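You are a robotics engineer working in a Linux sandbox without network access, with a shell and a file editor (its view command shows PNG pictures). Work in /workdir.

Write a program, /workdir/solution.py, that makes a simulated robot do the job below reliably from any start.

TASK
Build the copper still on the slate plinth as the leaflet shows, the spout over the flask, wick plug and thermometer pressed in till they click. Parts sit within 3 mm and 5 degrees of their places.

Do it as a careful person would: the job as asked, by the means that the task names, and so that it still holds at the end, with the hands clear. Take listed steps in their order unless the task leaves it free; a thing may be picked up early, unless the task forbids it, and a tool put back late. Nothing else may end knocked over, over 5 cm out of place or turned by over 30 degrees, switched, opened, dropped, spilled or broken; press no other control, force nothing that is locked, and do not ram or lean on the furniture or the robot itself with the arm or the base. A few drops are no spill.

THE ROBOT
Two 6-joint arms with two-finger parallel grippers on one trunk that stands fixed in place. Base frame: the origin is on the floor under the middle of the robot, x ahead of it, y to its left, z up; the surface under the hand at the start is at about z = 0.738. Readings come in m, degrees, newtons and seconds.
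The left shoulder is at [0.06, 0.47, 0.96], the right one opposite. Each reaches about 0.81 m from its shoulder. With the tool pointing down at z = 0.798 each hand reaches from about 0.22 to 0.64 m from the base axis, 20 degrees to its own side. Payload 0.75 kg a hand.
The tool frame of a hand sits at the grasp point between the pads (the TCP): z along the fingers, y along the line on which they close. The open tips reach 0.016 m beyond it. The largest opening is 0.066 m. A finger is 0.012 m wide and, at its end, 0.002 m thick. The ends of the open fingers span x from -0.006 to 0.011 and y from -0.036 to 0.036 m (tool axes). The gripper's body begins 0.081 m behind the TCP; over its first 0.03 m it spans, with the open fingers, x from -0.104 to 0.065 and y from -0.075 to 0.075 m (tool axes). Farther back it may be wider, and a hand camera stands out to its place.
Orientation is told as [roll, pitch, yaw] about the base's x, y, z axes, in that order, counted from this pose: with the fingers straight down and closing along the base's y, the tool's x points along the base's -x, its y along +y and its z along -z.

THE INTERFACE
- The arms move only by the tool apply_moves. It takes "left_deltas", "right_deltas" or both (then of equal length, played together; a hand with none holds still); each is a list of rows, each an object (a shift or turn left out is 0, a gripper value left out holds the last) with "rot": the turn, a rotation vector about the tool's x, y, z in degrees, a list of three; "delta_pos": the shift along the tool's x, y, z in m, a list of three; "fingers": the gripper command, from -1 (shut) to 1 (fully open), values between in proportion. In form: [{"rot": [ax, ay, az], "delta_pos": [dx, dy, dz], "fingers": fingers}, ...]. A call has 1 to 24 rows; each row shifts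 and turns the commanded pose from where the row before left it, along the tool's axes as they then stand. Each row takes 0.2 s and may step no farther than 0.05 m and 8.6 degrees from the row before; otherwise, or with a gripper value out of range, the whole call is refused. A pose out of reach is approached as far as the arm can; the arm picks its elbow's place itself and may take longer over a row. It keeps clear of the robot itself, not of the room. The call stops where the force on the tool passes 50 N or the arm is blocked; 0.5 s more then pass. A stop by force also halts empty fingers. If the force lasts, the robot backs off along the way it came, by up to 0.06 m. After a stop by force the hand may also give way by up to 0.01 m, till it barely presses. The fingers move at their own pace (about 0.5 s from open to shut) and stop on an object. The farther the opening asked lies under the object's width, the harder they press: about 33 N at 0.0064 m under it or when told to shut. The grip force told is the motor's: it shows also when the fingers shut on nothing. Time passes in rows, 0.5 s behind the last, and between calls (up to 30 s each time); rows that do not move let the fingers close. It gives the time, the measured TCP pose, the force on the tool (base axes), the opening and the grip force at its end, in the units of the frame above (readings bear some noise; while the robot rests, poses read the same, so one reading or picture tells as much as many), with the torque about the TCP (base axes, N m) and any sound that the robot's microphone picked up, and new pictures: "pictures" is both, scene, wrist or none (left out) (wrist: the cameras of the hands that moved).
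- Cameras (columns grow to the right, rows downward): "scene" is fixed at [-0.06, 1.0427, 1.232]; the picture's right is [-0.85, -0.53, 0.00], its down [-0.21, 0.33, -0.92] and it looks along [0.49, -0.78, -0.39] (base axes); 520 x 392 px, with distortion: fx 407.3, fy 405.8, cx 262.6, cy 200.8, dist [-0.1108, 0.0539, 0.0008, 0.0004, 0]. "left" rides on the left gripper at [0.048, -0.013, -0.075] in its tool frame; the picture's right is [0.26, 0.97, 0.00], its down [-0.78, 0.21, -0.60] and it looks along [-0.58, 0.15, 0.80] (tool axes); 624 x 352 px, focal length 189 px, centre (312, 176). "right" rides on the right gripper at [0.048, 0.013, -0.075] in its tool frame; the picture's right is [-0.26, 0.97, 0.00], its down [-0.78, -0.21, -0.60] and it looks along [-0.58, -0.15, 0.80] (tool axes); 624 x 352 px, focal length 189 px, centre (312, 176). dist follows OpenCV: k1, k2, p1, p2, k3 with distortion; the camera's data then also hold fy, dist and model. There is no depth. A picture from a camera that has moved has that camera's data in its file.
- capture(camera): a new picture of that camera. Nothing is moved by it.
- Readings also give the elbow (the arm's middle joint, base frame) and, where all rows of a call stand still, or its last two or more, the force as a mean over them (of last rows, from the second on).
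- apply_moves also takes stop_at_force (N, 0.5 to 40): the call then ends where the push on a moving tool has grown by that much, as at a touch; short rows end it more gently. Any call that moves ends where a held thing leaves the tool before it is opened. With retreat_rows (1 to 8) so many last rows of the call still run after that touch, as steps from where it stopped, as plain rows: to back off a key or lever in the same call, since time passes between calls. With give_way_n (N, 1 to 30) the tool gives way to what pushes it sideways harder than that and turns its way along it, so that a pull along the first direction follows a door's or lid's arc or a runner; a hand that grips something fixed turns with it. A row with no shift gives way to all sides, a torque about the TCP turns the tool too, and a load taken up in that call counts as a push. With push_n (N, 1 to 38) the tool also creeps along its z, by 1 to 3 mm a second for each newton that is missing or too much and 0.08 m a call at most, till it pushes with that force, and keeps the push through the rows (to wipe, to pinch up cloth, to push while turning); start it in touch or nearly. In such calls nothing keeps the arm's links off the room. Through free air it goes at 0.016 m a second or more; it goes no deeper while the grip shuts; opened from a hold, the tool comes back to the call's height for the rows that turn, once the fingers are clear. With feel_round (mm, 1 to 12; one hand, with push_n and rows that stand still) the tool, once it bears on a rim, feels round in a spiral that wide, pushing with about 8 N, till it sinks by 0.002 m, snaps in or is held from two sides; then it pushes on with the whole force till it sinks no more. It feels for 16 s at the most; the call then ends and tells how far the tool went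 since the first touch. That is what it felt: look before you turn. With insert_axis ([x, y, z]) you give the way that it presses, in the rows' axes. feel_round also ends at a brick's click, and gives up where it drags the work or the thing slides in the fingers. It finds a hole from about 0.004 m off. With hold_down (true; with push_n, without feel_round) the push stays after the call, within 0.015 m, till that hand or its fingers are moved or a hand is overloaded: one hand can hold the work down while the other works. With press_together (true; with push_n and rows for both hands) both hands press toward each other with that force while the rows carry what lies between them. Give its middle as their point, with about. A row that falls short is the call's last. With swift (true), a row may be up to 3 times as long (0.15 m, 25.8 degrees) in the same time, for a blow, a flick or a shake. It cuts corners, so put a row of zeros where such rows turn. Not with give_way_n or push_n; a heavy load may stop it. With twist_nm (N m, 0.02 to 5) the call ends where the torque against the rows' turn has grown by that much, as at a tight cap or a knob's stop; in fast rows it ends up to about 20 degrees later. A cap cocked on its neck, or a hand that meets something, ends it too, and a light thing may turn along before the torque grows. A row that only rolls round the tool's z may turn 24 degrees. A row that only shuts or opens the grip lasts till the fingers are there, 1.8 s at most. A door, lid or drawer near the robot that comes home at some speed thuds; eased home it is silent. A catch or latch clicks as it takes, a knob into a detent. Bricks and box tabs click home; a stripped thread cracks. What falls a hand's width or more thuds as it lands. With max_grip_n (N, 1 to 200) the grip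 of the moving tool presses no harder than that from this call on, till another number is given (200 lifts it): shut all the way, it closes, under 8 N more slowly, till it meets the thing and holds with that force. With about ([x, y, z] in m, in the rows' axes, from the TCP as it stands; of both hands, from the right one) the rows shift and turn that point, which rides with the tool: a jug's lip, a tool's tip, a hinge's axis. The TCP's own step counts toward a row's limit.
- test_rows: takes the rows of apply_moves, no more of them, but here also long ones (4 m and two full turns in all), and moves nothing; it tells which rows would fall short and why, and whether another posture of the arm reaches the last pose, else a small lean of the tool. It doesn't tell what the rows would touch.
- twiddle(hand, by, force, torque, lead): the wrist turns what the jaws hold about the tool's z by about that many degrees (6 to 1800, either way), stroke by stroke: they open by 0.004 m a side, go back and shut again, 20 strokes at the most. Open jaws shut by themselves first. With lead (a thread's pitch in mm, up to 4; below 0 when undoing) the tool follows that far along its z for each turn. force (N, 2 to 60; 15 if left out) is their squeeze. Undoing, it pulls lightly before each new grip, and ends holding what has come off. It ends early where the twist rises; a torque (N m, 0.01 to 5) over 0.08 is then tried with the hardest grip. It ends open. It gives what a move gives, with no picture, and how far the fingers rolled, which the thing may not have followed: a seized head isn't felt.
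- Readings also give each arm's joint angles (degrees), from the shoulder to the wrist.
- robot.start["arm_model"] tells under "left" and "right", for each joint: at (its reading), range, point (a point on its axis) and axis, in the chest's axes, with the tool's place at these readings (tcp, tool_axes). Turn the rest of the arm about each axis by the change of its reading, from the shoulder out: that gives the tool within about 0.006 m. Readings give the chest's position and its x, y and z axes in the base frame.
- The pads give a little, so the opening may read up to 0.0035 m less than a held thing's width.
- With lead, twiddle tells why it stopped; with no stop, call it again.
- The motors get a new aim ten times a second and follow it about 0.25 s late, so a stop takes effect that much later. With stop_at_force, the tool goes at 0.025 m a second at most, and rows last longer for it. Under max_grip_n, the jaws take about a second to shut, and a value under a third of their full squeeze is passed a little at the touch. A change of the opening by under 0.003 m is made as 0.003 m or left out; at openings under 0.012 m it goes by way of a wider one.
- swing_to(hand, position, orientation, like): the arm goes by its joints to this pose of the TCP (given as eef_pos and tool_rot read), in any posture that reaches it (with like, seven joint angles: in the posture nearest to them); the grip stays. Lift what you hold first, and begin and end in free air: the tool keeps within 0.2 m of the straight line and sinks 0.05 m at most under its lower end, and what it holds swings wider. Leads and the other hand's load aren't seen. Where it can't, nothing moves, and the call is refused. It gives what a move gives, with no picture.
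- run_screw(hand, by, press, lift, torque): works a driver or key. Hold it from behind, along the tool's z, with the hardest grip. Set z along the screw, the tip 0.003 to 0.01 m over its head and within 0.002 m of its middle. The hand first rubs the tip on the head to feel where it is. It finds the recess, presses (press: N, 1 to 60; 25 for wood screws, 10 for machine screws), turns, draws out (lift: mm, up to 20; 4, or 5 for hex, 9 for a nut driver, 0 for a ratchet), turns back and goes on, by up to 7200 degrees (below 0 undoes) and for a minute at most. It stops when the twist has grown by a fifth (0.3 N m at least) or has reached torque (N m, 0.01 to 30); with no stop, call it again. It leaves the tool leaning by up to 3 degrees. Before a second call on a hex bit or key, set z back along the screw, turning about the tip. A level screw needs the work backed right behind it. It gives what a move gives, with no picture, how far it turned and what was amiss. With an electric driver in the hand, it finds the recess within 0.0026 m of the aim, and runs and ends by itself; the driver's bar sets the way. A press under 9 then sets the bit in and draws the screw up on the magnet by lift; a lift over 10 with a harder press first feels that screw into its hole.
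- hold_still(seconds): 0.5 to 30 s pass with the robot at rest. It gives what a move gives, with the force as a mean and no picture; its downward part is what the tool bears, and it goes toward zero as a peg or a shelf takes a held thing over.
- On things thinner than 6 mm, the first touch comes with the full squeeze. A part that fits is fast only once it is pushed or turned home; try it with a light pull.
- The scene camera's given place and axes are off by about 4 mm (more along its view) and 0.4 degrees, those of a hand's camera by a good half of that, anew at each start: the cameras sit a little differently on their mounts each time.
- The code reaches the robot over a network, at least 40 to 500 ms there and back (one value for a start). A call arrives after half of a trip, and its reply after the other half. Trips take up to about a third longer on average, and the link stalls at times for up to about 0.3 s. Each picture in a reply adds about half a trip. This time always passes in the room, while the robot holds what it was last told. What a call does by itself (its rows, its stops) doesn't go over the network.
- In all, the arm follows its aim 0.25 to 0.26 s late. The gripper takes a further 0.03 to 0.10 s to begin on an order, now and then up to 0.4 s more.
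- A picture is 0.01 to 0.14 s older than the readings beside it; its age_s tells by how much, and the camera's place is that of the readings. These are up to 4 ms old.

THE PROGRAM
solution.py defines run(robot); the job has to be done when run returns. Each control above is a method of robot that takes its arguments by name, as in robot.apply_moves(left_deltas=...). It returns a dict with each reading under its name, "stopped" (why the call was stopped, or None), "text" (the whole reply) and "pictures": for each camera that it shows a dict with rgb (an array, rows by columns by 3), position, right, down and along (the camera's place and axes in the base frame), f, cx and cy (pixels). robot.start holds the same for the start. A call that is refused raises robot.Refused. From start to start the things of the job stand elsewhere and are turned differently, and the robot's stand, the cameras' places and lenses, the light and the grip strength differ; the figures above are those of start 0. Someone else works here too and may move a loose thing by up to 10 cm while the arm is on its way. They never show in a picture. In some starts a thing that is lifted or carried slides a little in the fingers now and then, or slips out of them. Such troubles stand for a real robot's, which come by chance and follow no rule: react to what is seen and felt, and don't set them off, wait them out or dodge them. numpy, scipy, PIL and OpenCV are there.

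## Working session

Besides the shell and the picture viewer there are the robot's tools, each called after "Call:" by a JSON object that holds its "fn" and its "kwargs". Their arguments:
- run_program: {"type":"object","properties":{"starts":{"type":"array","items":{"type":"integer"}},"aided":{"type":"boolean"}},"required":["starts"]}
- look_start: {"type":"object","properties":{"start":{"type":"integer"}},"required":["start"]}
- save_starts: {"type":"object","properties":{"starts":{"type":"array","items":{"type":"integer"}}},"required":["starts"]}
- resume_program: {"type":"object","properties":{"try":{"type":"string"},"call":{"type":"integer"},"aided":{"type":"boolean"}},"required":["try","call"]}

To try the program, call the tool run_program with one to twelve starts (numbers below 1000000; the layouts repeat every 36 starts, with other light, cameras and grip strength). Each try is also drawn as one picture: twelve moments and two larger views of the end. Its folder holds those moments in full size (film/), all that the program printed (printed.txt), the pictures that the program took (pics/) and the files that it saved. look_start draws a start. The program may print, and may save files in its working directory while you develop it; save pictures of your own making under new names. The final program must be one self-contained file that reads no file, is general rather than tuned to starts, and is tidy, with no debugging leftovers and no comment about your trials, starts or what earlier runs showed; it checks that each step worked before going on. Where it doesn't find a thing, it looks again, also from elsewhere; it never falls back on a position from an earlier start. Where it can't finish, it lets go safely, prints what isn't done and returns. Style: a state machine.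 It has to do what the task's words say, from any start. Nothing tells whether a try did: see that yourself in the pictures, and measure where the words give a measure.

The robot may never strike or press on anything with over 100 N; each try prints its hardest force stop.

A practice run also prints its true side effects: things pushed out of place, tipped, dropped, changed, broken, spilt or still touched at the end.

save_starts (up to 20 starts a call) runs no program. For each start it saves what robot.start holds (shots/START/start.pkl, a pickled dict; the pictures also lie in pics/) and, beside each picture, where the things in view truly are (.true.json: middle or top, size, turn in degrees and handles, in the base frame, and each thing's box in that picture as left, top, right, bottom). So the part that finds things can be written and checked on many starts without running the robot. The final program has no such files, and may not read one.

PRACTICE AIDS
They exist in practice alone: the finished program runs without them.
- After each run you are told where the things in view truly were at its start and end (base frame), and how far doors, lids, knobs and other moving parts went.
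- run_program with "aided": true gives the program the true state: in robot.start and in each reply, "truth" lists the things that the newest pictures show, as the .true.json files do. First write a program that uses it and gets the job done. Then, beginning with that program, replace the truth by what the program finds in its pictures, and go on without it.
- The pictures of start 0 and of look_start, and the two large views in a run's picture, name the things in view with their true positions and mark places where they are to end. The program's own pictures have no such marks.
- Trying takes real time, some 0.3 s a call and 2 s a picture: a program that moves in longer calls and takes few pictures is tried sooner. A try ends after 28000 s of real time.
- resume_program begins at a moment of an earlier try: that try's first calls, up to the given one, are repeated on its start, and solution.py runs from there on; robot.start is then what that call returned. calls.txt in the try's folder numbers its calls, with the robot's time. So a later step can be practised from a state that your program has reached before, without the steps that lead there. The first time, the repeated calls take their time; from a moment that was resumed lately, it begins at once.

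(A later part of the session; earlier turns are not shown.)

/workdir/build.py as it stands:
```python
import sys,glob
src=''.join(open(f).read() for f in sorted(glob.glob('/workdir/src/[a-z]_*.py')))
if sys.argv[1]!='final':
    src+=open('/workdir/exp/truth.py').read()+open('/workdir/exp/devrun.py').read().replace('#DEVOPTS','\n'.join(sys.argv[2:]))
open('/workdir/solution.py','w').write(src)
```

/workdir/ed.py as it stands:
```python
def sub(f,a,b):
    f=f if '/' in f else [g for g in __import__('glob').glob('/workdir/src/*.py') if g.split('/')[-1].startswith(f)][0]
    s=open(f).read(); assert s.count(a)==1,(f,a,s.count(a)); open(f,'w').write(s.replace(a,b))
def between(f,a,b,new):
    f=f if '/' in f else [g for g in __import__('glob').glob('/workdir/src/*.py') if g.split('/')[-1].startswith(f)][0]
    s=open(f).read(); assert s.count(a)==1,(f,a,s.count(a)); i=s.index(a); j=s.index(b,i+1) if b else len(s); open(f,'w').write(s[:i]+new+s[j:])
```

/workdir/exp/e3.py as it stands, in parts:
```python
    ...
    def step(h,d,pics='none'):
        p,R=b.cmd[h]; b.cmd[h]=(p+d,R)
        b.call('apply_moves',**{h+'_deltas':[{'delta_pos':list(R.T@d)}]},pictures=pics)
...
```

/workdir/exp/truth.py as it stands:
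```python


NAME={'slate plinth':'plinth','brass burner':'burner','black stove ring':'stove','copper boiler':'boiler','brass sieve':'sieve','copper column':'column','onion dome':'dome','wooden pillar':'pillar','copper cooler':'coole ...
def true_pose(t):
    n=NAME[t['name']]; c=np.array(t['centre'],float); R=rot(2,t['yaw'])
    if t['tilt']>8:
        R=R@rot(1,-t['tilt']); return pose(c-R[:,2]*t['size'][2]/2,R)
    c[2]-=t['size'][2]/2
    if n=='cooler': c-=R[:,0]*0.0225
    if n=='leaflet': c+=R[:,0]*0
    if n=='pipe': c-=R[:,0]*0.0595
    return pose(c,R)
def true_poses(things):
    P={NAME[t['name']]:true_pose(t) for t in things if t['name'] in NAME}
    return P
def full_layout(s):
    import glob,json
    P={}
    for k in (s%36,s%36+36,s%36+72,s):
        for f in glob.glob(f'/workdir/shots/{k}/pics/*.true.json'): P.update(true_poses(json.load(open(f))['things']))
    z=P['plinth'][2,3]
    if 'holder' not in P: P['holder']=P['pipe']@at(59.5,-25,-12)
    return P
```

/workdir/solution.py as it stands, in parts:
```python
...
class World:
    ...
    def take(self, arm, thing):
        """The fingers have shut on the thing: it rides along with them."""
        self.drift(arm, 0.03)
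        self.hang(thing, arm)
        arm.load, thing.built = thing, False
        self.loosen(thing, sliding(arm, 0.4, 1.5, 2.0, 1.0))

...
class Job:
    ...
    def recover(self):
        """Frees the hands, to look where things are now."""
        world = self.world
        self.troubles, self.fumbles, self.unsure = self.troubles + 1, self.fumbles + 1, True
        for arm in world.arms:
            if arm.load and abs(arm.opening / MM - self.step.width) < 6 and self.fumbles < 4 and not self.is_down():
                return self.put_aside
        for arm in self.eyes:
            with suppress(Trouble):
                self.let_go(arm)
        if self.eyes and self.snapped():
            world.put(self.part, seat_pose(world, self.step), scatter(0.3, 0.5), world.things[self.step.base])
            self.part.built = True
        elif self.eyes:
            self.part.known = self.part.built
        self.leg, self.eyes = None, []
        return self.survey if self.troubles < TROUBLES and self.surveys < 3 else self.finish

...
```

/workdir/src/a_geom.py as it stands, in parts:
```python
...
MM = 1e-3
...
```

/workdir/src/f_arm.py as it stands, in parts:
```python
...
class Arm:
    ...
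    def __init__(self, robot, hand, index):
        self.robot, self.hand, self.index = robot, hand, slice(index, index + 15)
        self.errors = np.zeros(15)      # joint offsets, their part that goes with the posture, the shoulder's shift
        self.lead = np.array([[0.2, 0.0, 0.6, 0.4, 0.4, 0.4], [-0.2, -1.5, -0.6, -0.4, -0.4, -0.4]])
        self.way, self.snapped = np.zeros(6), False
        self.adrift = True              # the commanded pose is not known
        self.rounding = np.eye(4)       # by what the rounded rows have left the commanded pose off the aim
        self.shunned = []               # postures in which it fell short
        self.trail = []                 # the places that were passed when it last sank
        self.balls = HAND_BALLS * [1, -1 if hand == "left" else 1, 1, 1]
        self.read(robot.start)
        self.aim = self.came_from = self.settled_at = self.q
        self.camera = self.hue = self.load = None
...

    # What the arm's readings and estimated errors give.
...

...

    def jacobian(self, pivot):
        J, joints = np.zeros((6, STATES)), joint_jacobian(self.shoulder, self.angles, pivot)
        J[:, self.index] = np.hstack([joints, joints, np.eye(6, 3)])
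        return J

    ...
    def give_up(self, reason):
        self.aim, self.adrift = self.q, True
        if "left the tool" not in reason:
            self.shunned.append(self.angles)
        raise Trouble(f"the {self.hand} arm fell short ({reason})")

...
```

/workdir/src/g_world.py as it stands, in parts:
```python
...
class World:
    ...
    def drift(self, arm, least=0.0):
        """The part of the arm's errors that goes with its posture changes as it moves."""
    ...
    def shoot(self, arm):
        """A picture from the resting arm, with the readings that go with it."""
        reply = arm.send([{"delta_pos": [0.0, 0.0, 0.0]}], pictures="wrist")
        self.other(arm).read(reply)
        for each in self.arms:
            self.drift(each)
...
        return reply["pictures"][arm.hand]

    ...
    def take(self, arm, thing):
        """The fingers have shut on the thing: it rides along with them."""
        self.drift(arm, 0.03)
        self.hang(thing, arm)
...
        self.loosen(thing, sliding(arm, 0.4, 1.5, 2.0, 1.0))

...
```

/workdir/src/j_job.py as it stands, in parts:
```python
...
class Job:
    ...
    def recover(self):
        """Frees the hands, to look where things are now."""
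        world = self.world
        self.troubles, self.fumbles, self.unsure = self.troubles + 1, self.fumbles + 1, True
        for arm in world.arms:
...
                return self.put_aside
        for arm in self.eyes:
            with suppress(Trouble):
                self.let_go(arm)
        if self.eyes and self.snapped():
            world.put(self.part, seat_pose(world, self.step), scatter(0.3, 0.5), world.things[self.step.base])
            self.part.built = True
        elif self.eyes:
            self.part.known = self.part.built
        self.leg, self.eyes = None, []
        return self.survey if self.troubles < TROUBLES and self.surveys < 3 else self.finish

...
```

```bash
cd /workdir && cat > e.py <<'EOF'
from ed import *
sub('f_','''        self.camera = self.hue = self.load = None
''','''        self.camera = self.hue = self.load = None
        self.held = 0.0                 # the opening at which the load was gripped
''')
sub('f_','''    def jacobian(self, pivot):
        J, joints''','''    def holds(self):
        return self.load is not None and self.opening > self.held - 5 * MM

    def jacobian(self, pivot):
        J, joints''')
sub('g_','''        for each in self.arms:
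            self.drift(each)
        return reply''','''        for each in self.arms:
            self.drift(each)
            if each.load and not each.holds():
                each.give_up(f"the {each.load.name} left the tool")
        return reply''')
sub('g_','''arm.load, thing.built = thing, False''','''arm.load, arm.held, thing.built = thing, arm.opening, False''')
sub('j_','''if arm.load and abs(arm.opening / MM - self.step.width) < 6 and self.fumbles''','''if arm.holds() and self.fumbles''')
EOF
python e.py; grep -n "holds\|\.held" src/*.py; cat src/a_geom.py src/h_plan.py | head -330
```

```text
src/f_arm.py:101:        self.held = 0.0                 # the opening at which the load was gripped
src/f_arm.py:127:    def holds(self):
src/f_arm.py:128:        return self.load is not None and self.opening > self.held - 5 * MM
src/g_world.py:154:            if each.load and not each.holds():
src/g_world.py:262:        arm.load, arm.held, thing.built = thing, arm.opening, False
src/h_plan.py:282:        holds = np.array([by_grip(there) for _, _, there in stops])
src/h_plan.py:283:        hops = np.array([(hold + holds).min(1) for hold in holds]) + tolls + 3
src/j_job.py:328:        """The tool's pose that holds the part so many mm over and beside its target."""
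src/j_job.py:566:            if arm.holds() and self.fumbles < 4 and not self.is_down():
import math
from contextlib import contextmanager, suppress
from dataclasses import dataclass, replace
from functools import lru_cache
from itertools import compress, islice, pairwise, product

import cv2
import numpy as np
from scipy.interpolate import CubicSpline
from scipy.ndimage import distance_transform_edt
from scipy.optimize import least_squares
from scipy.sparse.csgraph import dijkstra
from scipy.spatial import cKDTree
from scipy.spatial.distance import cdist
from scipy.spatial.transform import Rotation

MM = 1e-3
UP = np.array([0.0, 0.0, 1.0])


# ---------------------------------------------------------------- poses (4 x 4 matrices)

def unit(v):
    v = np.asarray(v, float)
    return v / np.maximum(np.linalg.norm(v, axis=-1, keepdims=True), 1e-12)


def wrap(degrees):
    return (degrees + 180.0) % 360.0 - 180.0


def ramp(x, low, high):
    return np.clip((x - low) / (high - low), 0, 1)


def pose(position=(0, 0, 0), rotation=None):
    T = np.eye(4)
    T[:3, 3] = position
    if rotation is not None:
        T[:3, :3] = rotation
    return T


def rot(axis, degrees):
    """Turn about the x, y or z axis (0, 1, 2); degrees may be an array."""
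    a = np.radians(degrees)
    i, j = (axis + 1) % 3, (axis + 2) % 3
    R = np.zeros(np.shape(a) + (3, 3))
    R[..., axis, axis] = 1.0
    R[..., i, i] = R[..., j, j] = np.cos(a)
    R[..., j, i] = np.sin(a)
    R[..., i, j] = -np.sin(a)
    return R


def turn(rotvec):
    return cv2.Rodrigues(np.asarray(rotvec, float))[0]


def rotvec(R):
    return Rotation.from_matrix(R[:3, :3]).as_rotvec()


def turn_between(a, b):
    """The least turn that takes direction a to direction b."""
    axis = np.cross(a, b)
    angle = math.atan2(np.linalg.norm(axis), np.dot(a, b))
    if np.linalg.norm(axis) < 1e-9:
        axis = np.cross(a, [0.6, 0.8, 0.0])
    return turn(unit(axis) * angle)


def angle_between(a, b):
    return math.degrees(math.atan2(np.linalg.norm(np.cross(a, b)), np.dot(a, b)))


def heading(v):
    return math.degrees(math.atan2(v[1], v[0]))


def upright(T):
    return T[2, 2] > 0.98


def inv(T):
    return pose(-T[:3, :3].T @ T[:3, 3], T[:3, :3].T)


def apply(T, points):
    return np.asarray(points) @ T[:3, :3].T + T[:3, 3]


def shifted(T, offset):
    return pose(T[:3, 3] + offset, T[:3, :3])


def nudged(T, step, pivot):
    """T shifted by step[:3] and turned by the rotation vector step[3:] about pivot."""
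    R = turn(step[3:])
    return pose(pivot + step[:3] + R @ (T[:3, 3] - pivot), R @ T[:3, :3])


def blend(start, end, share):
    """The pose that lies a share of the way from one pose to another."""
    return nudged(start, share * np.r_[(end - start)[:3, 3], rotvec(end @ inv(start))], start[:3, 3])


# ---------------------------------------------------------------- keeping clear

PLATFORM = np.array([(-1.0, -1.0, 0.0), (0.175, 1.0, 0.84)])
SHOULDER_RADIUS = 0.095
FAR = 0.03
PUSHING_OPENING = 0.011
DRAG_RADIUS = 0.088     # the mean distance of the plinth's friction from its middle


class Space:
    """What one arm, with its fingers so far open, has to keep clear of."""

    def __init__(self, world, arm, opening, bodies, load=None, partner_at=()):
        self.arm, self.bodies, self.floor, self.ground = arm, bodies, world.floor, world.ground
        self.points = np.vstack(both_fingers(FINGER_POINTS, opening))
        if load:
            points = load.shape.points
            self.points = np.vstack([self.points, apply(inv(arm.T) @ load.T, points[::1 + len(points) // 90])])
        partner, self.partner = world.other(arm), np.zeros((0, 4))
        fingers = np.vstack(both_fingers(np.array([(3, 4, 4), (0, 10, -22), (0, 15, -55)]) * MM, partner.opening))
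        for q in partner_at:
            self.partner = np.vstack([self.partner, np.column_stack(partner.body_balls(q)),
                                      np.c_[apply(forward(partner.shoulder, q), fingers), [0.016, 0.022, 0.03] * 2]])

    def gaps(self, q):
        """For each row of joint angles the distance to each obstacle, up to FAR."""
        T = forward(self.arm.shoulder, q)
        middles, radii = self.arm.body_balls(q)
        points = np.concatenate([self.points @ np.swapaxes(T[:, :3, :3], 1, 2) + T[:, None, :3, 3], middles], 1)
        radii = np.r_[np.zeros(len(self.points)), radii + 4 * MM] * np.ones((len(q), 1))
        as_read = points + (forward(SHOULDER[self.arm.hand], q - self.arm.bias) - T)[:, None, :3, 3]    # where the robot takes them to be
        columns = [points[..., 2] - self.floor - radii, box_distance(points, *PLATFORM) - radii,
                   box_distance(as_read, *PLATFORM) - radii - 6 * MM,
                   (np.linalg.norm(points - self.arm.shoulder, axis=2) - radii)[:, :-4] - SHOULDER_RADIUS]
        spots, radii = points.reshape(-1, 3), radii.ravel()
        if self.ground:
            columns.append(self.ground.distance(spots) - radii)
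        if len(self.partner):
            columns.append((cdist(spots, self.partner[:, :3]) - self.partner[:, 3]).min(1) - radii - 0.012)
        spans = cdist(spots, np.reshape([body.middle for body in self.bodies], (-1, 3))) - radii[:, None]
        for body, span in zip(self.bodies, spans.T):
            gap = np.full(len(spots), FAR)
            k = np.flatnonzero(span < body.shape.radius + FAR)
            gap[k] = body.shape.distance(apply(inv(body.T), spots[k]), radii[k] + FAR) - radii[k]
            columns.append(gap)
        return np.minimum(np.stack([c.reshape(len(q), -1).min(1) for c in columns], 1), FAR)

    def route(self, goal, care=1.0):
        """Joint angles to pass, in straight joint moves, from where the arm stands to the goal, if there is a way.

        The clearance that is kept goes with care."""
        arm, ends = self.arm, np.array([self.arm.angles, goal])
        poses, end_gaps = forward(arm.shoulder, ends), self.gaps(ends)
        nodes = list(ends)
        for q, T in zip(ends, poses):
            back = unit((arm.shoulder - T[:3, 3]) * [1, 1, 0])
            moves = [(4, 0), (8, 0), (13, 0), (19, 0), (26, 0), (5, 5), (10, 5), (17, 8), (25, 10), (3, 12), (12, 16)]
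            nodes += list(arm.solve_near(np.array([shifted(T, (a * UP + b * back) / 100) for a, b in moves]), q))
            for wrist in (ends[0, 3:], ends[1, 3:], (0, 45, ends[0, 5]), (0, 45, ends[1, 5])):
                nodes += [np.r_[q[0], -25, 105, wrist], np.r_[q[0], -20, 70, wrist]]
        nodes = np.array([q for q in nodes if np.isfinite(q).all()])

        def clear(qs):
            T = forward(arm.shoulder, qs)
            away = cdist(T[:, :3, 3], poses[:, :3, 3]) + 0.001 * np.abs(qs[:, None, 3:] - ends[:, 3:]).max(2)
            need = np.minimum((np.minimum(0.7 * end_gaps, end_gaps - MM) + 0.15 * care * away[..., None]).min(1), 0.022 * care)
            return (self.gaps(qs) >= need).all(1)

        nodes = nodes[np.r_[True, True, clear(nodes[2:])]]
        spans = np.abs(nodes[:, None] - nodes) * [1.0, 1.0, 0.7, 0.35, 0.35, 0.25]
        costs, tested = np.linalg.norm(spans, axis=2) + 8.0, set()
        costs += 60.0 * (nodes[:, None, 4] * nodes[:, 4] < 0) * (1 + 2 * (np.minimum(
            *np.meshgrid(*[forward(arm.shoulder, nodes)[:, 2, 3]] * 2)) < self.floor + 0.25))
        while True:
            lengths, before = dijkstra(costs, indices=1, return_predecessors=True)
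            if not np.isfinite(lengths[0]):
                return None
            path = [0]
            while path[-1] != 1:
                path.append(before[path[-1]])
            for i, j in zip(path, path[1:]):
                if (i, j) not in tested:
                    tested.add((i, j))
                    if not clear(np.linspace(nodes[i], nodes[j], 4 + int(spans[i, j].sum() / 1.5))[1:-1]).all():
                        costs[i, j] = costs[j, i] = np.inf
                        break
            else:
                return nodes[path[1:]]


def strain(arm, q):
    """The cost of joint angles near their limits, a stretched elbow, a straight wrist or a shunned posture."""
    shunned = sum(4 * np.exp(-np.sum((q - bad) ** 2, -1) / 20 ** 2) for bad in arm.shunned)
    q = q - arm.bias
    room = np.minimum(q - Q_LOW, Q_HIGH - q) / [15, 12, 22, 25, 12, 20]
    room = np.concatenate([room, (np.abs(q[..., 4:5]) - 7) / 25], -1)
    return np.where((room > 0).all(-1), (2.5 * np.maximum(1 - room, 0) ** 2).sum(-1) + shunned, np.inf)


# ---------------------------------------------------------------- choosing grips and ways

PITCHES = np.array([-115, -100, -88, -76, -66, -56, -45, -30, -15, 0, 12, 24, 36, 46, 55, 63, 70, 77, 84, 92, 100, 115, 130, 142, 155])
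TURNS = np.r_[0:360:15, 7, 22, 158, 173, 187, 202, 338, 353]


def grips(step):
    """Tool poses in the part's frame, by pitch about the line of the pads and turn about the part's axis."""
    R = rot(2, TURNS)[None] @ (rot(0, np.array([90, -90])) if step.endwise else rot(1, 180 - PITCHES))[:, None]
    G = np.zeros(R.shape[:2] + (4, 4))
    G[..., :3, :3], G[..., 3, 3] = R, 1.0
    G[..., :3, 3] = (step.band * UP - R @ pad_point(step) / MM) * MM
    return G


def pad_point(step):
    """Where the part's axis passes between the pads, in the tool frame."""
    return np.array([3.6 - 0.07 * step.reach, 0, 16 - step.reach]) * MM


def open_for(step):
    return min(WIDEST, (step.width + step.play) * MM)


def levelled(step, T, arm):
    """The same pose of a round part, told with its y axis level and, if it stands, across the arm."""
    if step.keyed:
        return T
    level = np.cross(UP, T[:3, 2] if abs(T[2, 2]) < 0.97 else T[:3, 3] - arm.shoulder)
    return T @ pose(rotation=rot(2, heading(T[:3, :3].T @ level) - 90))


def rate(space, tools, rise):
    """Cost and joint angles (for both ways of the wrist) of tool poses that are reached from above."""
    arm = space.arm
    qs = [arm.solve(tools + np.outer([0, 0, s * rise, 0], [0, 0, 0, 1])) for s in (0, 0.35, 1)]
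    lean = np.degrees(np.arccos(np.clip(-tools[..., 2, 2], -1, 1)))
    cost = strain(arm, qs[0]) + 0.5 * strain(arm, qs[2]) + (lean[..., None] / 55) ** 2
    cost[~(np.ptp(qs, axis=0).max(-1) < 40)] = np.inf
    for q, least in zip(qs, (1.0 * MM, 1.0 * MM, 6 * MM)):
        k = np.isfinite(cost)
        if k.any():
            gaps = space.gaps(q[k])
            crowding = (1.2 * np.maximum(1 - gaps / 0.016, 0) ** 3).sum(1)
            cost[k] += np.where(gaps.min(1) > least, crowding, np.inf)
    return cost, qs[0]


@dataclass
class Leg:
    """One move of a part by one arm."""
    step: Step
    arm: Arm
    cost: float = np.inf
    grip: np.ndarray = None         # the tool's pose in the part's frame
    pick: np.ndarray = None         # joint angles at the pick
    place: np.ndarray = None        # and at the goal
    onto: Thing = None              # what the part is put on
    goal: np.ndarray = None         # its pose on that, unless it goes to its seat

    @property
    def final(self):
        return self.goal is None


def pick_rise(step, T=np.eye(4)):
    """From how high the fingers come down on the part at that pose."""
    top = (SHAPES[step.name].points @ T[2, :3]).max()
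    return top + (step.reach + 22.5 - step.band * T[2, 2]) * MM


def seat_rise(step, T):
    return max((step.depth + step.over + 26) * MM, pick_rise(step, T))


def pair(step, arm, picks, places):
    """The best pick and place that share a grip."""
    (c0, q0), (c1, q1) = picks, places
    best = Leg(step, arm)
    risks = step.risk + 3.0 * (step.name == "pipe") * np.cos(np.radians(TURNS)) ** 2     # it can swing between the pads
    for p in range(len(c0)):
        a, b = np.argwhere(np.isfinite(c0[p])), np.argwhere(np.isfinite(c1[p]))
        if len(a) and len(b):
            qa, qb = q0[p][tuple(a.T)], q1[p][tuple(b.T)]
            cost = c0[p][tuple(a.T)][:, None] + 1.3 * c1[p][tuple(b.T)] + 1.5 * (a[:, 1:] != b[:, 1]) + risks[a[:, :1]]
            cost += cdist(qa[:, 3:], qb[:, 3:], "cityblock") / 250 + np.abs(qa[:, 3:] - REST[3:]).sum(1)[:, None] / 400
            if step.keyed:
                cost[a[:, :1] != b[:, 0]] = np.inf
            i, j = np.unravel_index(np.argmin(cost), cost.shape)
            if cost[i, j] < best.cost:
                best = Leg(step, arm, cost[i, j], grips(step)[p, a[i, 0]], qa[i], qb[j])
    return best


def room(world, points, *without):
    """How far the table is free round each point, but for some things."""
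    taken = np.vstack([apply(b.T, b.shape.points[::3]) for b in world.bodies(*without)])
    return np.minimum(cKDTree(taken[:, :2]).query(points[:, :2])[0], world.ground.room_at(points))


def free_spots(world, step, count=7):
    """Places on the table, within reach of both arms, where the part can be put down."""
    thing = world.things[step.name]
    spots = np.stack(np.meshgrid(np.arange(0.23, 0.62, 0.015), np.arange(-0.33, 0.34, 0.015), [world.floor]), -1).reshape(-1, 3)
    free = room(world, spots, thing) - thing.shape.high[1]
    reach = np.max([np.linalg.norm((spots - arm.shoulder)[:, :2], axis=1) for arm in world.arms], axis=0)
    merit = np.where(free > 0.018, np.minimum(free, max(0.05, thing.shape.radius)) - 0.3 * reach, -np.inf)
    chosen = []
    while len(chosen) < count and np.isfinite(merit.max()):
        chosen.append(spots[np.argmax(merit)])
        merit[np.linalg.norm(spots - chosen[-1], axis=1) < 0.055] = -np.inf
    return chosen


def rests(world, step):
    """Poses in which the part stays put on its way, each with what it then rests on."""
    thing, holder, ways = world.things[step.name], world.things["holder"], [np.eye(4)] * (step.name != "pipe")
    if step.name == "pipe" or step.clicks or not upright(thing.T):
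        ways += [way for way in resting_poses(step.name) if -0.55 < way[2, 2] < 0.1]
    turns = [pose(rotation=R) for R in rot(2, np.arange(0, 360, 30))]
    ways = [each @ way for way in ways for each in (turns[::2] if step.keyed or not upright(way) else turns[:1])]
    places = [(holder.T @ PIPE_IN_HOLDER @ each, holder) for each in turns[2:-1] if step.name == "pipe" and holder.known]
    for T, onto in places + [(shifted(way, spot), world.table) for way, spot in product(ways, free_spots(world, step))]:
        if upright(T) and not step.keyed or room(world, apply(T, thing.shape.points[::5]), thing, onto).min() > 0.018:
```

```bash
cd /workdir && cat src/a_geom.py src/h_plan.py | tail -n +331
```

```text
            yield T, onto


def seat_pose(world, step):
    """Where the part is to sit, on the parts as they stand."""
    things = world.things
    T = pose((things[step.base].T @ step.seat)[:3, 3], things["plinth"].T[:3, :3])
    if step.name == "pipe":
        span = apply(things["coil"].T, [0, 0, 0.094]) - T[:3, 3]
        T[:3, :3] = rot(2, heading(span))
        T[:3, 3] += T[:3, 0] * (np.linalg.norm(span[:2]) - PIPE_SPAN * MM) / 2
    return T


def drawn_place(world, step):
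    """Where the leaflet has the part, on the plinth as it stands."""
    below = next((other for other in STEPS if other.name == step.base), None)
    return (drawn_place(world, below) if below else world.things["plinth"].T) @ step.seat


def options(world, step, T, rise, others):
    """For each arm the costs and joint angles of all grips on the part at that pose, among the other bodies."""
    bodies = others + [world.things[step.name].body.at(T)]
    return [rate(Space(world, arm, open_for(step), bodies), levelled(step, T, arm) @ grips(step), rise) for arm in world.arms]


def foreseen(world, step, done):
    """The bodies round the step's part as they will stand when some other steps are done."""
    places = {other.name: drawn_place(world, other) for other in done if not world.things[other.name].built}
    return [body.at(places.get(body.name, body.T)) for body in world.bodies(world.things[step.name])]


def plan(world, step, aside=False):
    """The next leg of a part's way to its seat: straight there, or aside to a spot where it is gripped anew."""
    thing = world.things[step.name]
    kinds = step.kinds(head_down=thing.T[2, 2] < -0.9)
    now, then = world.bodies(thing), foreseen(world, step, STEPS[:ORDER[step.name]])
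    seat = drawn_place(world, step) if aside else seat_pose(world, step)

    def rated(T, rise, others):
        return [options(world, kind, T, rise(kind, T), others) for kind in kinds]

    def best(picks, places):
        return min((pair(kind, arm, a, b) for kind, *both in zip(kinds, picks, places)
                    for arm, a, b in zip(world.arms, *both)), key=lambda each: each.cost)

    def by_grip(costs):
        return np.concatenate([kind.risk / 2 + cost.min(2 if step.keyed else (1, 2)).ravel()
                               for kind, both in zip(kinds, costs) for cost, _ in both])

    picks, seats = rated(thing.T, pick_rise, now), rated(seat, seat_rise, then)
    legs = [] if aside else [replace(best(picks, seats), onto=world.things[step.base])]
    stops = [(rest, onto, rated(rest, pick_rise, now)) for rest, onto in rests(world, step)] if aside or legs[0].cost > 6 else []
    if stops:
        tolls = np.array([7.0 if step.keyed and not upright(rest) else 1.5 for rest, _, _ in stops])
        onward = np.array([best(rated(rest, pick_rise, then) if aside else there, seats).cost for rest, _, there in stops])
        holds = np.array([by_grip(there) for _, _, there in stops])
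        hops = np.array([(hold + holds).min(1) for hold in holds]) + tolls + 3
        for _ in range(2):
            onward = np.minimum(onward, (hops + onward).min(1))
        for (rest, onto, there), further in zip(stops, tolls + onward):
            leg = best(picks, there)
            legs.append(replace(leg, cost=0.55 * leg.cost + further, onto=onto, goal=inv(onto.T) @ rest))
    leg = min(legs, key=lambda each: each.cost, default=None)
    if leg is None or not np.isfinite(leg.cost):
        raise Trouble(f"no grip takes the {step.name} to its place")
    leg.grip = inv(thing.T) @ levelled(step, thing.T, leg.arm) @ leg.grip
    return leg


def in_the_way(world, step):
    """Later steps whose parts have to go aside now: they hem in this step's part, or the growing still will hem them in."""
    def pick_cost(each, others):
        return min(20.0, *(cost.min() for kind in each.kinds()[1:]
                           for cost, _ in options(world, kind, world.things[kind.name].T, pick_rise(kind), others)))

    part = world.things[step.name]
    cost = pick_cost(step, world.bodies(part))
    for later in STEPS[ORDER[step.name] + 1:]:
        thing = world.things[later.name]
        if thing.known and not thing.built:
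            if cost > 9 and pick_cost(step, world.bodies(part, thing)) < cost - 6:
                yield later
            elif (pick_cost(later, foreseen(world, later, STEPS[:ORDER[later.name]])) > 9 and
                  pick_cost(later, foreseen(world, later, [step])) > pick_cost(later, world.bodies(thing)) + 1):
                yield later


def flat(points):
    """The x and y of points as complex numbers."""
    return points[..., 0] + 1j * points[..., 1]


def towed(places, rings, shifts):
    """The plinth's places (middle and direction, both flat) after each ring was pulled by each shift; it trails behind."""
    middle, way, rings = places[..., 0, None, None], places[..., 1, None, None], rings[:, None]
    pin = middle + rings * way + shifts
    for _ in range(6):
        way = way * np.exp(1j * (shifts / way).imag * rings / (DRAG_RADIUS ** 2 + rings ** 2) / 6)
    return np.stack([pin - rings * way, way], -1)


def plan_tow(world, home):
    """The first of one or two legs that bring the plinth's rings into better reach, if that is worth it.

    The plinth stays near its home pose."""
    plinth, rings = world.things["plinth"], np.array([tow.seat[0, 3] for tow in TOWS])
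    now, home, outline = flat(plinth.T.T[[3, 0]]), flat(home.T[[3, 0]]), flat(plinth.shape.solids[0].creases[::5])

    def hardship(places, leeway=1.0):
        reach = np.min([abs(places[..., :1] + places[..., 1:] * rings - flat(arm.shoulder)) for arm in world.arms], axis=0)
        reach[..., 0] += 0.04 * ramp(reach[..., 0] - reach[..., 1], 0.085, 0.12)    # the hand has to come round the pillar
        strayed = np.maximum(abs(places[..., 0] - home[0]) / 0.044, abs(np.angle(places[..., 1] / home[1], True)) / 26)
        return np.where(strayed > leeway, np.inf, np.sum((np.maximum(reach - [0.62, 0.63, 0.64], 0) / 0.02) ** 2, -1))

    def room_round(places):
        points = places[..., :1] + places[..., 1:] * outline
        return room(world, np.c_[points.real.ravel(), points.imag.ravel(), np.zeros(points.size)], plinth).reshape(points.shape)

    def fits(places):
        return (room_round(places) > np.minimum(room_round(now) - 0.002, 0.012)).all(-1)

    picks = [[rate(Space(world, arm, open_for(tow), world.bodies()), plinth.T @ tow.seat @ grips(tow), pick_rise(tow))
              for arm in world.arms] for tow in TOWS]
    handy = np.array([[cost.min() < 5.5 for cost, _ in both] for both in picks])
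    firsts = towed(now, rings, 0.08 * flat(disc(33)))
    which, shift = np.nonzero(handy.any(1)[:, None] & np.isfinite(hardship(firsts)) & fits(firsts) & fits((firsts + now) / 2))
    firsts, shifts = firsts[which, shift], 0.08 * flat(disc(11))
    seconds = towed(firsts, rings[handy.any(1)], shifts)
    costs = hardship(seconds) + 4 * (shifts != 0) + 0.02 * hardship(firsts)[:, None, None]
    worth = costs < hardship(now, 1.08) - (3 if plinth.moved else 10)
    worth[worth] = fits(seconds[worth])
    costs = costs.min((1, 2), where=worth, initial=np.inf)
    for k in np.argsort(costs)[:min(np.isfinite(costs).sum(), 30)]:
        tow, (middle, way) = TOWS[which[k]], firsts[k]
        goal = pose([middle.real, middle.imag, world.floor], rot(2, np.angle(way, True)))
        for arm, pick in compress(zip(world.arms, picks[which[k]]), handy[which[k]]):
            space = Space(world, arm, open_for(tow), world.bodies(plinth))
            leg = pair(tow, arm, pick, rate(space, goal @ tow.seat @ grips(tow), pick_rise(tow)))
            if np.isfinite(leg.cost) and np.abs(leg.place - leg.pick).max() < 60:
                return replace(leg, grip=tow.seat @ leg.grip, onto=world.table, goal=inv(world.table.T) @ goal)
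    return None


def plan_carry(world, step, arm, goal, rise):
    """The turn about its axis with which the held part is best put at the goal, and the joint angles there."""
    thing = arm.load
    hold, across = inv(thing.local), (inv(goal) @ levelled(step, goal, arm))[:3, 1]
    spins = [0.0] if step.keyed else np.arange(0, 360, 7.5) + heading(across) - heading(hold[:3, 1])
    spins = np.array([pose(rotation=rot(2, a)) for a in spins])
    space = Space(world, arm, open_for(step), world.bodies(thing))
    cost, q = rate(space, goal @ spins @ hold, rise)
    cost = cost + np.abs(q - arm.angles)[..., 3:].sum(-1) / 300 + 1.2 * (q[..., 4] * arm.angles[4] < 0)
    i, j = np.unravel_index(np.argmin(np.nan_to_num(cost, nan=np.inf)), cost.shape)
    if not np.isfinite(cost[i, j]):
        raise Trouble(f"the {step.name} can't be set down as it is held")
    return spins[i], q[i, j]


def plan_push(world, step):
    """The arm and the joint angles with which the finger tips best press on a plug's head."""
    tools = seat_pose(world, step) @ grips(replace(step, band=step.head + step.depth, reach=0))
    rated = [(arm, *rate(Space(world, arm, PUSHING_OPENING, world.bodies(world.things[step.name])), tools, 0.03))
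             for arm in world.arms]
    arm, cost, q = min(rated, key=lambda each: each[1].min())
    if not np.isfinite(cost.min()):
        raise Trouble(f"no hand can press on the {step.name}")
    return arm, q.reshape(-1, 6)[cost.argmin()]


def viewpoints(space, point, slant, others):
    """Joint angles and places from which an arm's camera sees a point, best first.

    It should look down by about slant, and another way than from the other places."""
    arm = space.arm
    d, high, around, roll = (a.ravel() for a in np.meshgrid(
        [0.15, 0.18, 0.22, 0.27, 0.33, 0.4, 0.48], [10, 22, 35, 50, 65, 78], np.arange(0, 360, 18), [0, -35, 35, 90, -90, 140, 220]))
    R = rot(2, around) @ rot(1, 90 + high) @ rot(2, 90 + roll)
    cameras = np.tile(np.eye(4), (len(d), 1, 1))
    cameras[:, :3, :3], cameras[:, :3, 3] = R @ rot(0, -20), point - d[:, None] * R[:, :, 2]
    q = arm.solve(cameras @ inv(arm.camera.local))
    cost = d / 0.07 + ((high - slant) / 30) ** 2
    for eye in others:
        alike = R[:, :, 2] @ unit(point - eye)
        cost += 1.2 * (R[:, :2, 2] @ unit((point - eye)[:2])) ** 2 + 3.0 * ramp(alike, 0.8, 1.0)
    cost = cost[:, None] + strain(arm, q) + np.abs(q[..., 3:] - REST[3:]).sum(-1) / 150 + 2.0 * (q[..., 4] < 0)
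    order = np.argsort(np.nan_to_num(cost, nan=np.inf).ravel())[:np.isfinite(cost).sum()]
    for start in range(0, min(len(order), 800), 80):
        batch = order[start:start + 80]
        for k in batch[space.gaps(q.reshape(-1, 6)[batch]).min(1) > 0.024]:
            yield q.reshape(-1, 6)[k], cameras[k // 2, :3, 3]
```

```bash
cd /workdir && python build.py final && python -c "import solution" && python -m pyflakes solution.py 2>&1 | head; grep -n "print(\|open(\|pickle\|truth" solution.py; wc solution.py
```

```text
python3.13: No module named pyflakes
2065:                print("trouble:", trouble)
2068:        print("Not in place: " + ", ".join(missing) if missing else "The still is built.")
  2644  16628 133392 solution.py
```

Call:
{"fn": "run_program", "kwargs": {"starts": [183,197,200,206,208]}}

```text
start 183: the program ran to its end; ended at 692 s after 347 calls; force stops 0; side effects: none; picture: runs/042_start183/film.png
truly, at the start (base frame, m): slate plinth middle [0.627, -0.101, 0.748], turned 12.0 degrees; brass burner middle [0.564, 0.164, 0.749], turned 154.0 degrees; black stove ring middle [0.382, -0.036, 0.764], turned -109.0 degrees; copper boiler middle [0.486, 0.277, 0.775], turned 123.0 degrees; brass sieve middle [0.304, 0.08, 0.752], turned 146.0 degrees; copper column middle [0.443, 0.131, 0.76], turned -9.0 degrees; onion dome middle [0.325, 0.228, 0.767], turned 170.0 degrees; wooden pillar middle [0.378, -0.273, 0.776], turned -18.0 degrees; copper cooler middle [0.289, -0.425, 0.776], turned -119.0 degrees; cooling coil middle [0.387, -0.133, 0.782], turned 47.0 degrees; receiving flask middle [0.408, -0.371, 0.766], turned -174.0 degrees; swan neck pipe middle [0.569, -0.349, 0.788], turned -64.0 degrees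; round thermometer middle [0.415, -0.486, 0.748], turned -60.0 degrees; knurled spindle middle [0.433, 0.476, 0.785], turned -91.0 degrees; black hand wheel middle [0.348, 0.484, 0.751], turned -91.0 degrees; pipe holder middle [0.546, -0.361, 0.768], turned -64.0 degrees
truly, at the end (base frame, m): slate plinth middle [0.628, -0.101, 0.748], turned 12.0 degrees; brass burner middle [0.546, -0.118, 0.769], turned 94.0 degrees; black stove ring middle [0.382, -0.036, 0.764], turned -109.0 degrees; copper boiler middle [0.486, 0.277, 0.775], turned 123.0 degrees; brass sieve middle [0.304, 0.08, 0.752], turned 146.0 degrees; copper column middle [0.443, 0.131, 0.76], turned -9.0 degrees; onion dome middle [0.325, 0.228, 0.767], turned 170.0 degrees; wooden pillar middle [0.378, -0.273, 0.776], turned -18.0 degrees; copper cooler middle [0.289, -0.425, 0.776], turned -119.0 degrees; cooling coil middle [0.387, -0.133, 0.782], turned 47.0 degrees; receiving flask middle [0.408, -0.371, 0.766], turned -174.0 degrees; swan neck pipe middle [0.569, -0.349, 0.788], turned -64.0 degrees; wick plug middle [0.55, -0.466, 0.752], turned 78.0 degrees; round thermometer middle [0.415, -0.486, 0.748], turned -60.0 degrees; knurled spindle middle [0.433, 0.476, 0.785], turned -91.0 degrees; black hand wheel middle [0.348, 0.484, 0.751], turned -91.0 degrees
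trouble: the fingers missed the plinth
trouble: no grip takes the flask to its place
trouble: no grip takes the flask to its place
trouble: no grip takes the flask to its place
trouble: no grip takes the flask to its place
Not in place: flask, pillar, wick, stove, boiler, sieve, column, dome, cooler, coil, pipe, thermometer

start 197: the program ran to its end; ended at 1808 s after 1170 calls; force stops 0; side effects: none; picture: runs/042_start197/film.png
truly, at the start (base frame, m): slate plinth middle [0.597, -0.105, 0.763], turned -176.0 degrees; brass burner middle [0.476, 0.042, 0.764], turned 8.0 degrees; black stove ring middle [0.456, 0.221, 0.779], turned -122.0 degrees; copper boiler middle [0.654, 0.362, 0.79], turned -100.0 degrees; brass sieve middle [0.531, 0.305, 0.767], turned -147.0 degrees; copper column middle [0.67, 0.036, 0.775], turned -114.0 degrees; onion dome middle [0.447, 0.329, 0.782], turned 101.0 degrees; wooden pillar middle [0.447, -0.235, 0.791], turned -144.0 degrees; copper cooler middle [0.338, -0.437, 0.791], turned 49.0 degrees; cooling coil middle [0.427, -0.334, 0.797], turned -90.0 degrees; receiving flask middle [0.454, -0.44, 0.781], turned -33.0 degrees; swan neck pipe middle [0.602, -0.364, 0.803], turned -86.0 degrees; wick plug middle [0.508, -0.261, 0.759], turned -92.0 degrees; round thermometer middle [0.692, -0.328, 0.763], turned -145.0 degrees; pipe holder middle [0.577, -0.366, 0.783], turned -86.0 degrees
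truly, at the end (base frame, m): slate plinth middle [0.571, -0.143, 0.763], turned 162.0 degrees; brass burner middle [0.652, -0.17, 0.784], turned -17.0 degrees; black stove ring middle [0.652, -0.169, 0.799], turned -170.0 degrees; copper boiler middle [0.652, -0.169, 0.86], turned -164.0 degrees; copper column middle [0.652, -0.169, 0.915], turned -107.0 degrees; onion dome middle [0.653, -0.168, 0.962], turned 45.0 degrees; wooden pillar middle [0.538, -0.133, 0.811], turned -138.0 degrees; copper cooler middle [0.517, -0.126, 0.885], turned 161.0 degrees; cooling coil middle [0.538, -0.133, 0.902], turned -128.0 degrees; receiving flask middle [0.47, -0.11, 0.801], turned 4.0 degrees; swan neck pipe middle [0.596, -0.151, 0.98], turned 163.0 degrees; round thermometer middle [0.652, -0.168, 1.022], turned -152.0 degrees; black hand wheel middle [0.465, 0.498, 0.766], turned -95.0 degrees; knurled spindle middle [0.549, 0.484, 0.8], turned -95.0 degrees; black thumb nut middle [0.472, 0.576, 0.767], turned -95.0 degrees; black thumb nut middle [0.477, 0.641, 0.767], turned -95.0 degrees
The still is built.

start 200: the program ran to its end; ended at 1580 s after 891 calls; force stops 0; side effects: none; picture: runs/042_start200/film.png
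truly, at the start (base frame, m): slate plinth middle [0.596, -0.089, 0.745], turned 3.0 degrees; brass burner middle [0.366, -0.14, 0.745], turned 132.0 degrees; black stove ring middle [0.452, 0.141, 0.76], turned 33.0 degrees; copper boiler middle [0.605, 0.265, 0.771], turned -168.0 degrees; brass sieve middle [0.397, -0.07, 0.749], turned -99.0 degrees; copper column middle [0.494, 0.339, 0.756], turned -138.0 degrees; onion dome middle [0.379, 0.261, 0.763], turned -141.0 degrees; wooden pillar middle [0.368, -0.343, 0.772], turned -95.0 degrees; copper cooler middle [0.352, -0.495, 0.773], turned -173.0 degrees; cooling coil middle [0.435, -0.278, 0.778], turned -90.0 degrees; receiving flask middle [0.514, -0.236, 0.763], turned 142.0 degrees; swan neck pipe middle [0.575, -0.4, 0.784], turned -107.0 degrees; wick plug middle [0.304, -0.266, 0.741], turned 117.0 degrees; round thermometer middle [0.525, -0.386, 0.753], turned -152.0 degrees; pipe holder middle [0.551, -0.393, 0.764], turned -107.0 degrees; knurled spindle middle [0.54, 0.424, 0.782], turned -96.0 degrees
truly, at the end (base frame, m): slate plinth middle [0.58, -0.119, 0.745], turned -22.0 degrees; brass burner middle [0.501, -0.088, 0.765], turned 126.0 degrees; black stove ring middle [0.501, -0.087, 0.78], turned 80.0 degrees; copper boiler middle [0.501, -0.088, 0.841], turned 123.0 degrees; copper column middle [0.501, -0.088, 0.896], turned 104.0 degrees; onion dome middle [0.501, -0.088, 0.943], turned 133.0 degrees; wooden pillar middle [0.612, -0.132, 0.792], turned -146.0 degrees; copper cooler middle [0.632, -0.142, 0.867], turned -24.0 degrees; cooling coil middle [0.611, -0.133, 0.884], turned -132.0 degrees; receiving flask middle [0.68, -0.159, 0.783], turned 89.0 degrees; swan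 neck pipe middle [0.556, -0.11, 0.962], turned -22.0 degrees; round thermometer middle [0.501, -0.088, 1.004], turned -40.0 degrees; black hand wheel middle [0.456, 0.44, 0.747], turned -96.0 degrees; black thumb nut middle [0.465, 0.517, 0.748], turned -96.0 degrees; knurled spindle middle [0.54, 0.424, 0.782], turned -96.0 degrees; black thumb nut middle [0.472, 0.582, 0.748], turned -96.0 degrees
The still is built.

start 206: the program ran to its end; ended at 1496 s after 875 calls; force stops 0; side effects: none; picture: runs/042_start206/film.png
truly, at the start (base frame, m): slate plinth middle [0.413, -0.066, 0.749], turned -82.0 degrees; brass burner middle [0.244, 0.38, 0.749], turned 149.0 degrees; black stove ring middle [0.603, -0.059, 0.764], turned -165.0 degrees; copper boiler middle [0.411, 0.164, 0.775], turned -73.0 degrees; brass sieve middle [0.255, 0.013, 0.753], turned -15.0 degrees; copper column middle [0.29, 0.247, 0.76], turned 76.0 degrees; onion dome middle [0.429, 0.337, 0.767], turned 136.0 degrees; wooden pillar middle [0.273, -0.254, 0.776], turned -4.0 degrees; copper cooler middle [0.385, -0.303, 0.777], turned -11.0 degrees; cooling coil middle [0.269, -0.34, 0.782], turned 17.0 degrees; receiving flask middle [0.232, -0.076, 0.767], turned 47.0 degrees; swan neck pipe middle [0.604, -0.344, 0.788], turned -101.0 degrees; wick plug middle [0.52, -0.092, 0.745], turned 75.0 degrees; round thermometer middle [0.293, -0.493, 0.749], turned -153.0 degrees; leaflet middle [0.595, 0.363, 0.868], turned -86.0 degrees; pipe holder middle [0.579, -0.34, 0.768], turned -101.0 degrees
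truly, at the end (base frame, m): slate plinth middle [0.413, -0.066, 0.749], turned -82.0 degrees; brass burner middle [0.401, 0.019, 0.769], turned 54.0 degrees; black stove ring middle [0.402, 0.019, 0.784], turned -170.0 degrees; copper boiler middle [0.401, 0.019, 0.845], turned -85.0 degrees; copper column middle [0.401, 0.019, 0.9], turned 1.0 degrees; onion dome middle [0.401, 0.019, 0.947], turned 104.0 degrees; wooden pillar middle [0.418, -0.1, 0.796], turned -3.0 degrees; copper cooler middle [0.421, -0.123, 0.871], turned -82.0 degrees; cooling coil middle [0.417, -0.1, 0.888], turned 31.0 degrees; receiving flask middle [0.428, -0.173, 0.787], turned 21.0 degrees; swan neck pipe middle [0.408, -0.039, 0.966], turned -82.0 degrees; wick plug middle [0.401, 0.019, 0.788], turned -169.0 degrees; round thermometer middle [0.4, 0.019, 1.008], turned 148.0 degrees; knurled spindle middle [0.3, 0.47, 0.786], turned -85.0 degrees; brass spacer middle [0.294, 0.545, 0.766], turned -85.0 degrees; black hand wheel middle [0.215, 0.47, 0.751], turned -85.0 degrees
The still is built.

start 208: the program ran to its end; ended at 2135 s after 1296 calls; force stops 0; side effects: none; picture: runs/042_start208/film.png
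truly, at the start (base frame, m): slate plinth middle [0.647, -0.176, 0.761], turned 142.0 degrees; brass burner middle [0.422, -0.199, 0.761], turned 125.0 degrees; black stove ring middle [0.436, -0.056, 0.776], turned -7.0 degrees; copper boiler middle [0.495, 0.079, 0.787], turned -149.0 degrees; brass sieve middle [0.347, -0.016, 0.765], turned 53.0 degrees; copper column middle [0.403, 0.204, 0.772], turned -99.0 degrees; onion dome middle [0.613, 0.051, 0.779], turned 2.0 degrees; wooden pillar middle [0.378, -0.499, 0.788], turned 74.0 degrees; copper cooler middle [0.309, -0.398, 0.789], turned -178.0 degrees; cooling coil middle [0.349, -0.175, 0.794], turned -96.0 degrees; receiving flask middle [0.457, -0.402, 0.778], turned -21.0 degrees; swan neck pipe middle [0.645, -0.434, 0.8], turned -95.0 degrees; wick plug middle [0.289, -0.245, 0.757], turned -134.0 degrees; round thermometer middle [0.437, -0.311, 0.761], turned -107.0 degrees; pipe holder middle [0.62, -0.432, 0.78], turned -95.0 degrees; knurled spindle middle [0.481, 0.39, 0.798], turned -93.0 degrees
truly, at the end (base frame, m): slate plinth middle [0.604, -0.172, 0.761], turned 131.0 degrees; brass burner middle [0.66, -0.236, 0.781], turned 58.0 degrees; black stove ring middle [0.661, -0.236, 0.796], turned -29.0 degrees; copper boiler middle [0.66, -0.236, 0.857], turned 179.0 degrees; copper column middle [0.66, -0.236, 0.912], turned -174.0 degrees; onion dome middle [0.659, -0.237, 0.959], turned -5.0 degrees; wooden pillar middle [0.581, -0.146, 0.808], turned 108.0 degrees; copper cooler middle [0.566, -0.13, 0.883], turned 131.0 degrees; cooling coil middle [0.58, -0.148, 0.9], turned -168.0 degrees; receiving flask middle [0.532, -0.09, 0.798], turned -22.0 degrees; swan neck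 pipe middle [0.619, -0.193, 0.978], turned 132.0 degrees; round thermometer middle [0.659, -0.237, 1.02], turned -177.0 degrees; black thumb nut middle [0.4, 0.479, 0.764], turned -93.0 degrees; knurled spindle middle [0.481, 0.39, 0.798], turned -93.0 degrees; black hand wheel middle [0.397, 0.401, 0.763], turned -93.0 degrees; brass spacer middle [0.485, 0.465, 0.778], turned -93.0 degrees
trouble: the right arm fell short (stopped in row 11 (right hand): the arm was blocked; the commanded pose is now the measured one)
trouble: the right arm fell short (stopped in row 10 (right hand): the arm was blocked; the commanded pose is now the measured one)
trouble: the right arm fell short (stopped in row 13 (right hand): the arm was blocked; the commanded pose is now the measured one)
trouble: the right arm finds no free way
trouble: the right arm finds no free way
trouble: the left arm fell short (the column left the tool)
The still is built.
```

```bash
cd /workdir; ls runs/042_start183 | head; ls runs/042_start183/pics | head -8; ls runs/042_start183/pics | wc -l; sed -n 50,85p runs/042_start183/calls.txt | cut -c1-220; grep -n -i "block" runs/042_start208/calls.txt | cut -c1-250
```

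```text
calls.txt
film
film.png
pics
printed.txt
solution.py
000_left.json
000_left.png
000_right.json
000_right.png
000_scene.json
000_scene.png
002_left.json
002_left.png
262
50 76.2 s apply_moves
51 77.2 s apply_moves
52 79.5 s apply_moves
53 112.1 s apply_moves
54 113.1 s apply_moves
55 115.7 s apply_moves
56 116.6 s apply_moves
57 118.7 s apply_moves
58 121.4 s apply_moves
59 122.4 s apply_moves
60 141.8 s apply_moves
61 142.8 s apply_moves
62 145.4 s apply_moves
63 146.4 s apply_moves
64 151.4 s apply_moves
65 152.4 s apply_moves
66 174.3 s apply_moves
67 179.3 s apply_moves
68 181.3 s apply_moves
69 182.3 s apply_moves
70 184.1 s apply_moves
71 185.0 s apply_moves
72 186.4 s apply_moves
73 187.7 s apply_moves
74 188.7 s apply_moves
75 189.7 s apply_moves
76 190.6 s apply_moves
77 191.6 s apply_moves
78 192.8 s apply_moves
79 194.5 s apply_moves
80 195.6 s apply_moves
81 197.6 s apply_moves
82 203.2 s apply_moves
83 208.8 s apply_moves
84 212.0 s apply_moves
85 213.0 s apply_moves
```

```bash
cd /workdir && ls runs/042_start183/pics | grep png | sed -n 30,48p | tr '\n' ' '; cat mont.py; cat runs/042_start183/pics/071_*.json | head -c 900; cat exp/devrun.py | tail -n +150
```

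```text
079_right.png 082_right.png 087_right.png 090_right.png 108_left.png 110_left.png 113_left.png 115_left.png 117_left.png 119_left.png 122_left.png 124_left.png 126_left.png 128_left.png 133_right.png 135_right.png 137_right.png 139_right.png 142_right.png import sys,cv2,numpy as np
def mont(ims,cols,out,scale=1.0):
    ims=[cv2.resize(i,None,fx=scale,fy=scale,interpolation=cv2.INTER_CUBIC if scale>1 else cv2.INTER_AREA) for i in ims]
    h=max(i.shape[0] for i in ims);w=max(i.shape[1] for i in ims)
    W=np.zeros((h*((len(ims)+cols-1)//cols),w*cols,3),np.uint8)
    for k,i in enumerate(ims): W[(k//cols)*h:(k//cols)*h+i.shape[0],(k%cols)*w:(k%cols)*w+i.shape[1]]=i
    cv2.imwrite(out,W)
if __name__=='__main__':
    out,cols,scale=sys.argv[1],int(sys.argv[2]),float(sys.argv[3])
    ims=[]
    for f in sys.argv[4:]:
        i=cv2.imread(f)
        if i.shape[1]==624: i=i[::-1,::-1].copy()
        cv2.putText(i,f.split('/')[-1][:-4],(3,12),0,0.4,(0,255,255));ims.append(i)
    mont(ims,cols,out,scale)
        for a in job.world.arms: a.robot=R; a.rounding=getattr(a,'rounding',np.eye(4)); a.adrift|=DEV.get('resync',False)
        for s in [job.step]+([job.leg.step] if job.leg else []):
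            if s and s.name in ORDER: s.__dict__.update({k:getattr(STEPS[ORDER[s.name]],k) for k in('bears','caught','depth','head')})
        R.n=int(DEV['resume'].split('ck_')[1].split('_')[0])
    else: job=Job(R); name='begin'
    JOB[0]=job
    os.makedirs('ck',exist_ok=True); t0=time.time()
    try:
        state=getattr(job,name)
        while state:
            name=state.__name__.replace('aided_',''); STATE[0]=name
            print(f"{name} {job.step.name if job.step else ''} call {R.n} t={R.t:.0f} real={time.time()-t0:.0f}"+(f' {job.leg.arm.hand} onto={job.leg.onto.name} risk={job.step.risk:.0f} cost={job.leg.cost:.1f} q={np.round(job.leg.pick)}' if name=='approach' else ''))
            job.world.robot=None
            for a in job.world.arms: a.robot=None
            for t in job.world.things.values(): t.shape=None
            views,job.views,lead,job.lead,ground,job.world.ground=job.views,[],job.lead,None,job.world.ground,None
            if ground is not GROUND[0]: GROUND[:]=[ground,os.path.abspath(f'ck/ground_{R.n}.pkl')]; pickle.dump(ground,open(GROUND[1],'wb'))
            try: pickle.dump((job,name,R.truth,GROUND[1]),open(f'ck/ck_{R.n}_{name}.pkl','wb'))
            except Exception as e: print('no ck',e)
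            job.views,job.lead,job.world.ground=views,lead,ground
            for n,t in job.world.things.items(): t.shape=SHAPES[n]
            job.world.robot=R
            for a in job.world.arms: a.robot=R
            if DEV['stop'] and job.step and (job.step.name,name)==tuple(DEV['stop']): break
            try: state=state()
            except Trouble as t: print('TROUBLE',R.n,name,t); state=job.recover
            except (ValueError,R.Refused): print(traceback.format_exc()); state=job.recover
            if job.troubles>=2*TROUBLES: break
        missing=[s.name for s in STEPS if not (job.world.things[s.name].built and job.world.things[s.name].known)]
        print("Not in place: " + ", ".join(missing) if missing else "The still is built.")
        verdict(job,R,robot)
    except Exception: print(traceback.format_exc())
    finally:
        pickle.dump(R.log,open('log.pkl','wb'))cat: 'runs/042_start183/pics/071_*.json': No such file or directory
```

```bash
cd /workdir && ls runs/042_start183/pics | grep png | sed -n 22,36p | tr '\n' ' '; cd runs/042_start183/pics; python /workdir/mont.py /workdir/v/m.png 2 1.2 079_right.png 082_right.png 087_right.png 090_right.png
```

```text
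056_right.png 058_right.png 061_right.png 063_right.png 068_right.png 070_right.png 074_right.png 077_right.png 079_right.png 082_right.png 087_right.png 090_right.png 108_left.png 110_left.png 113_left.png 
```

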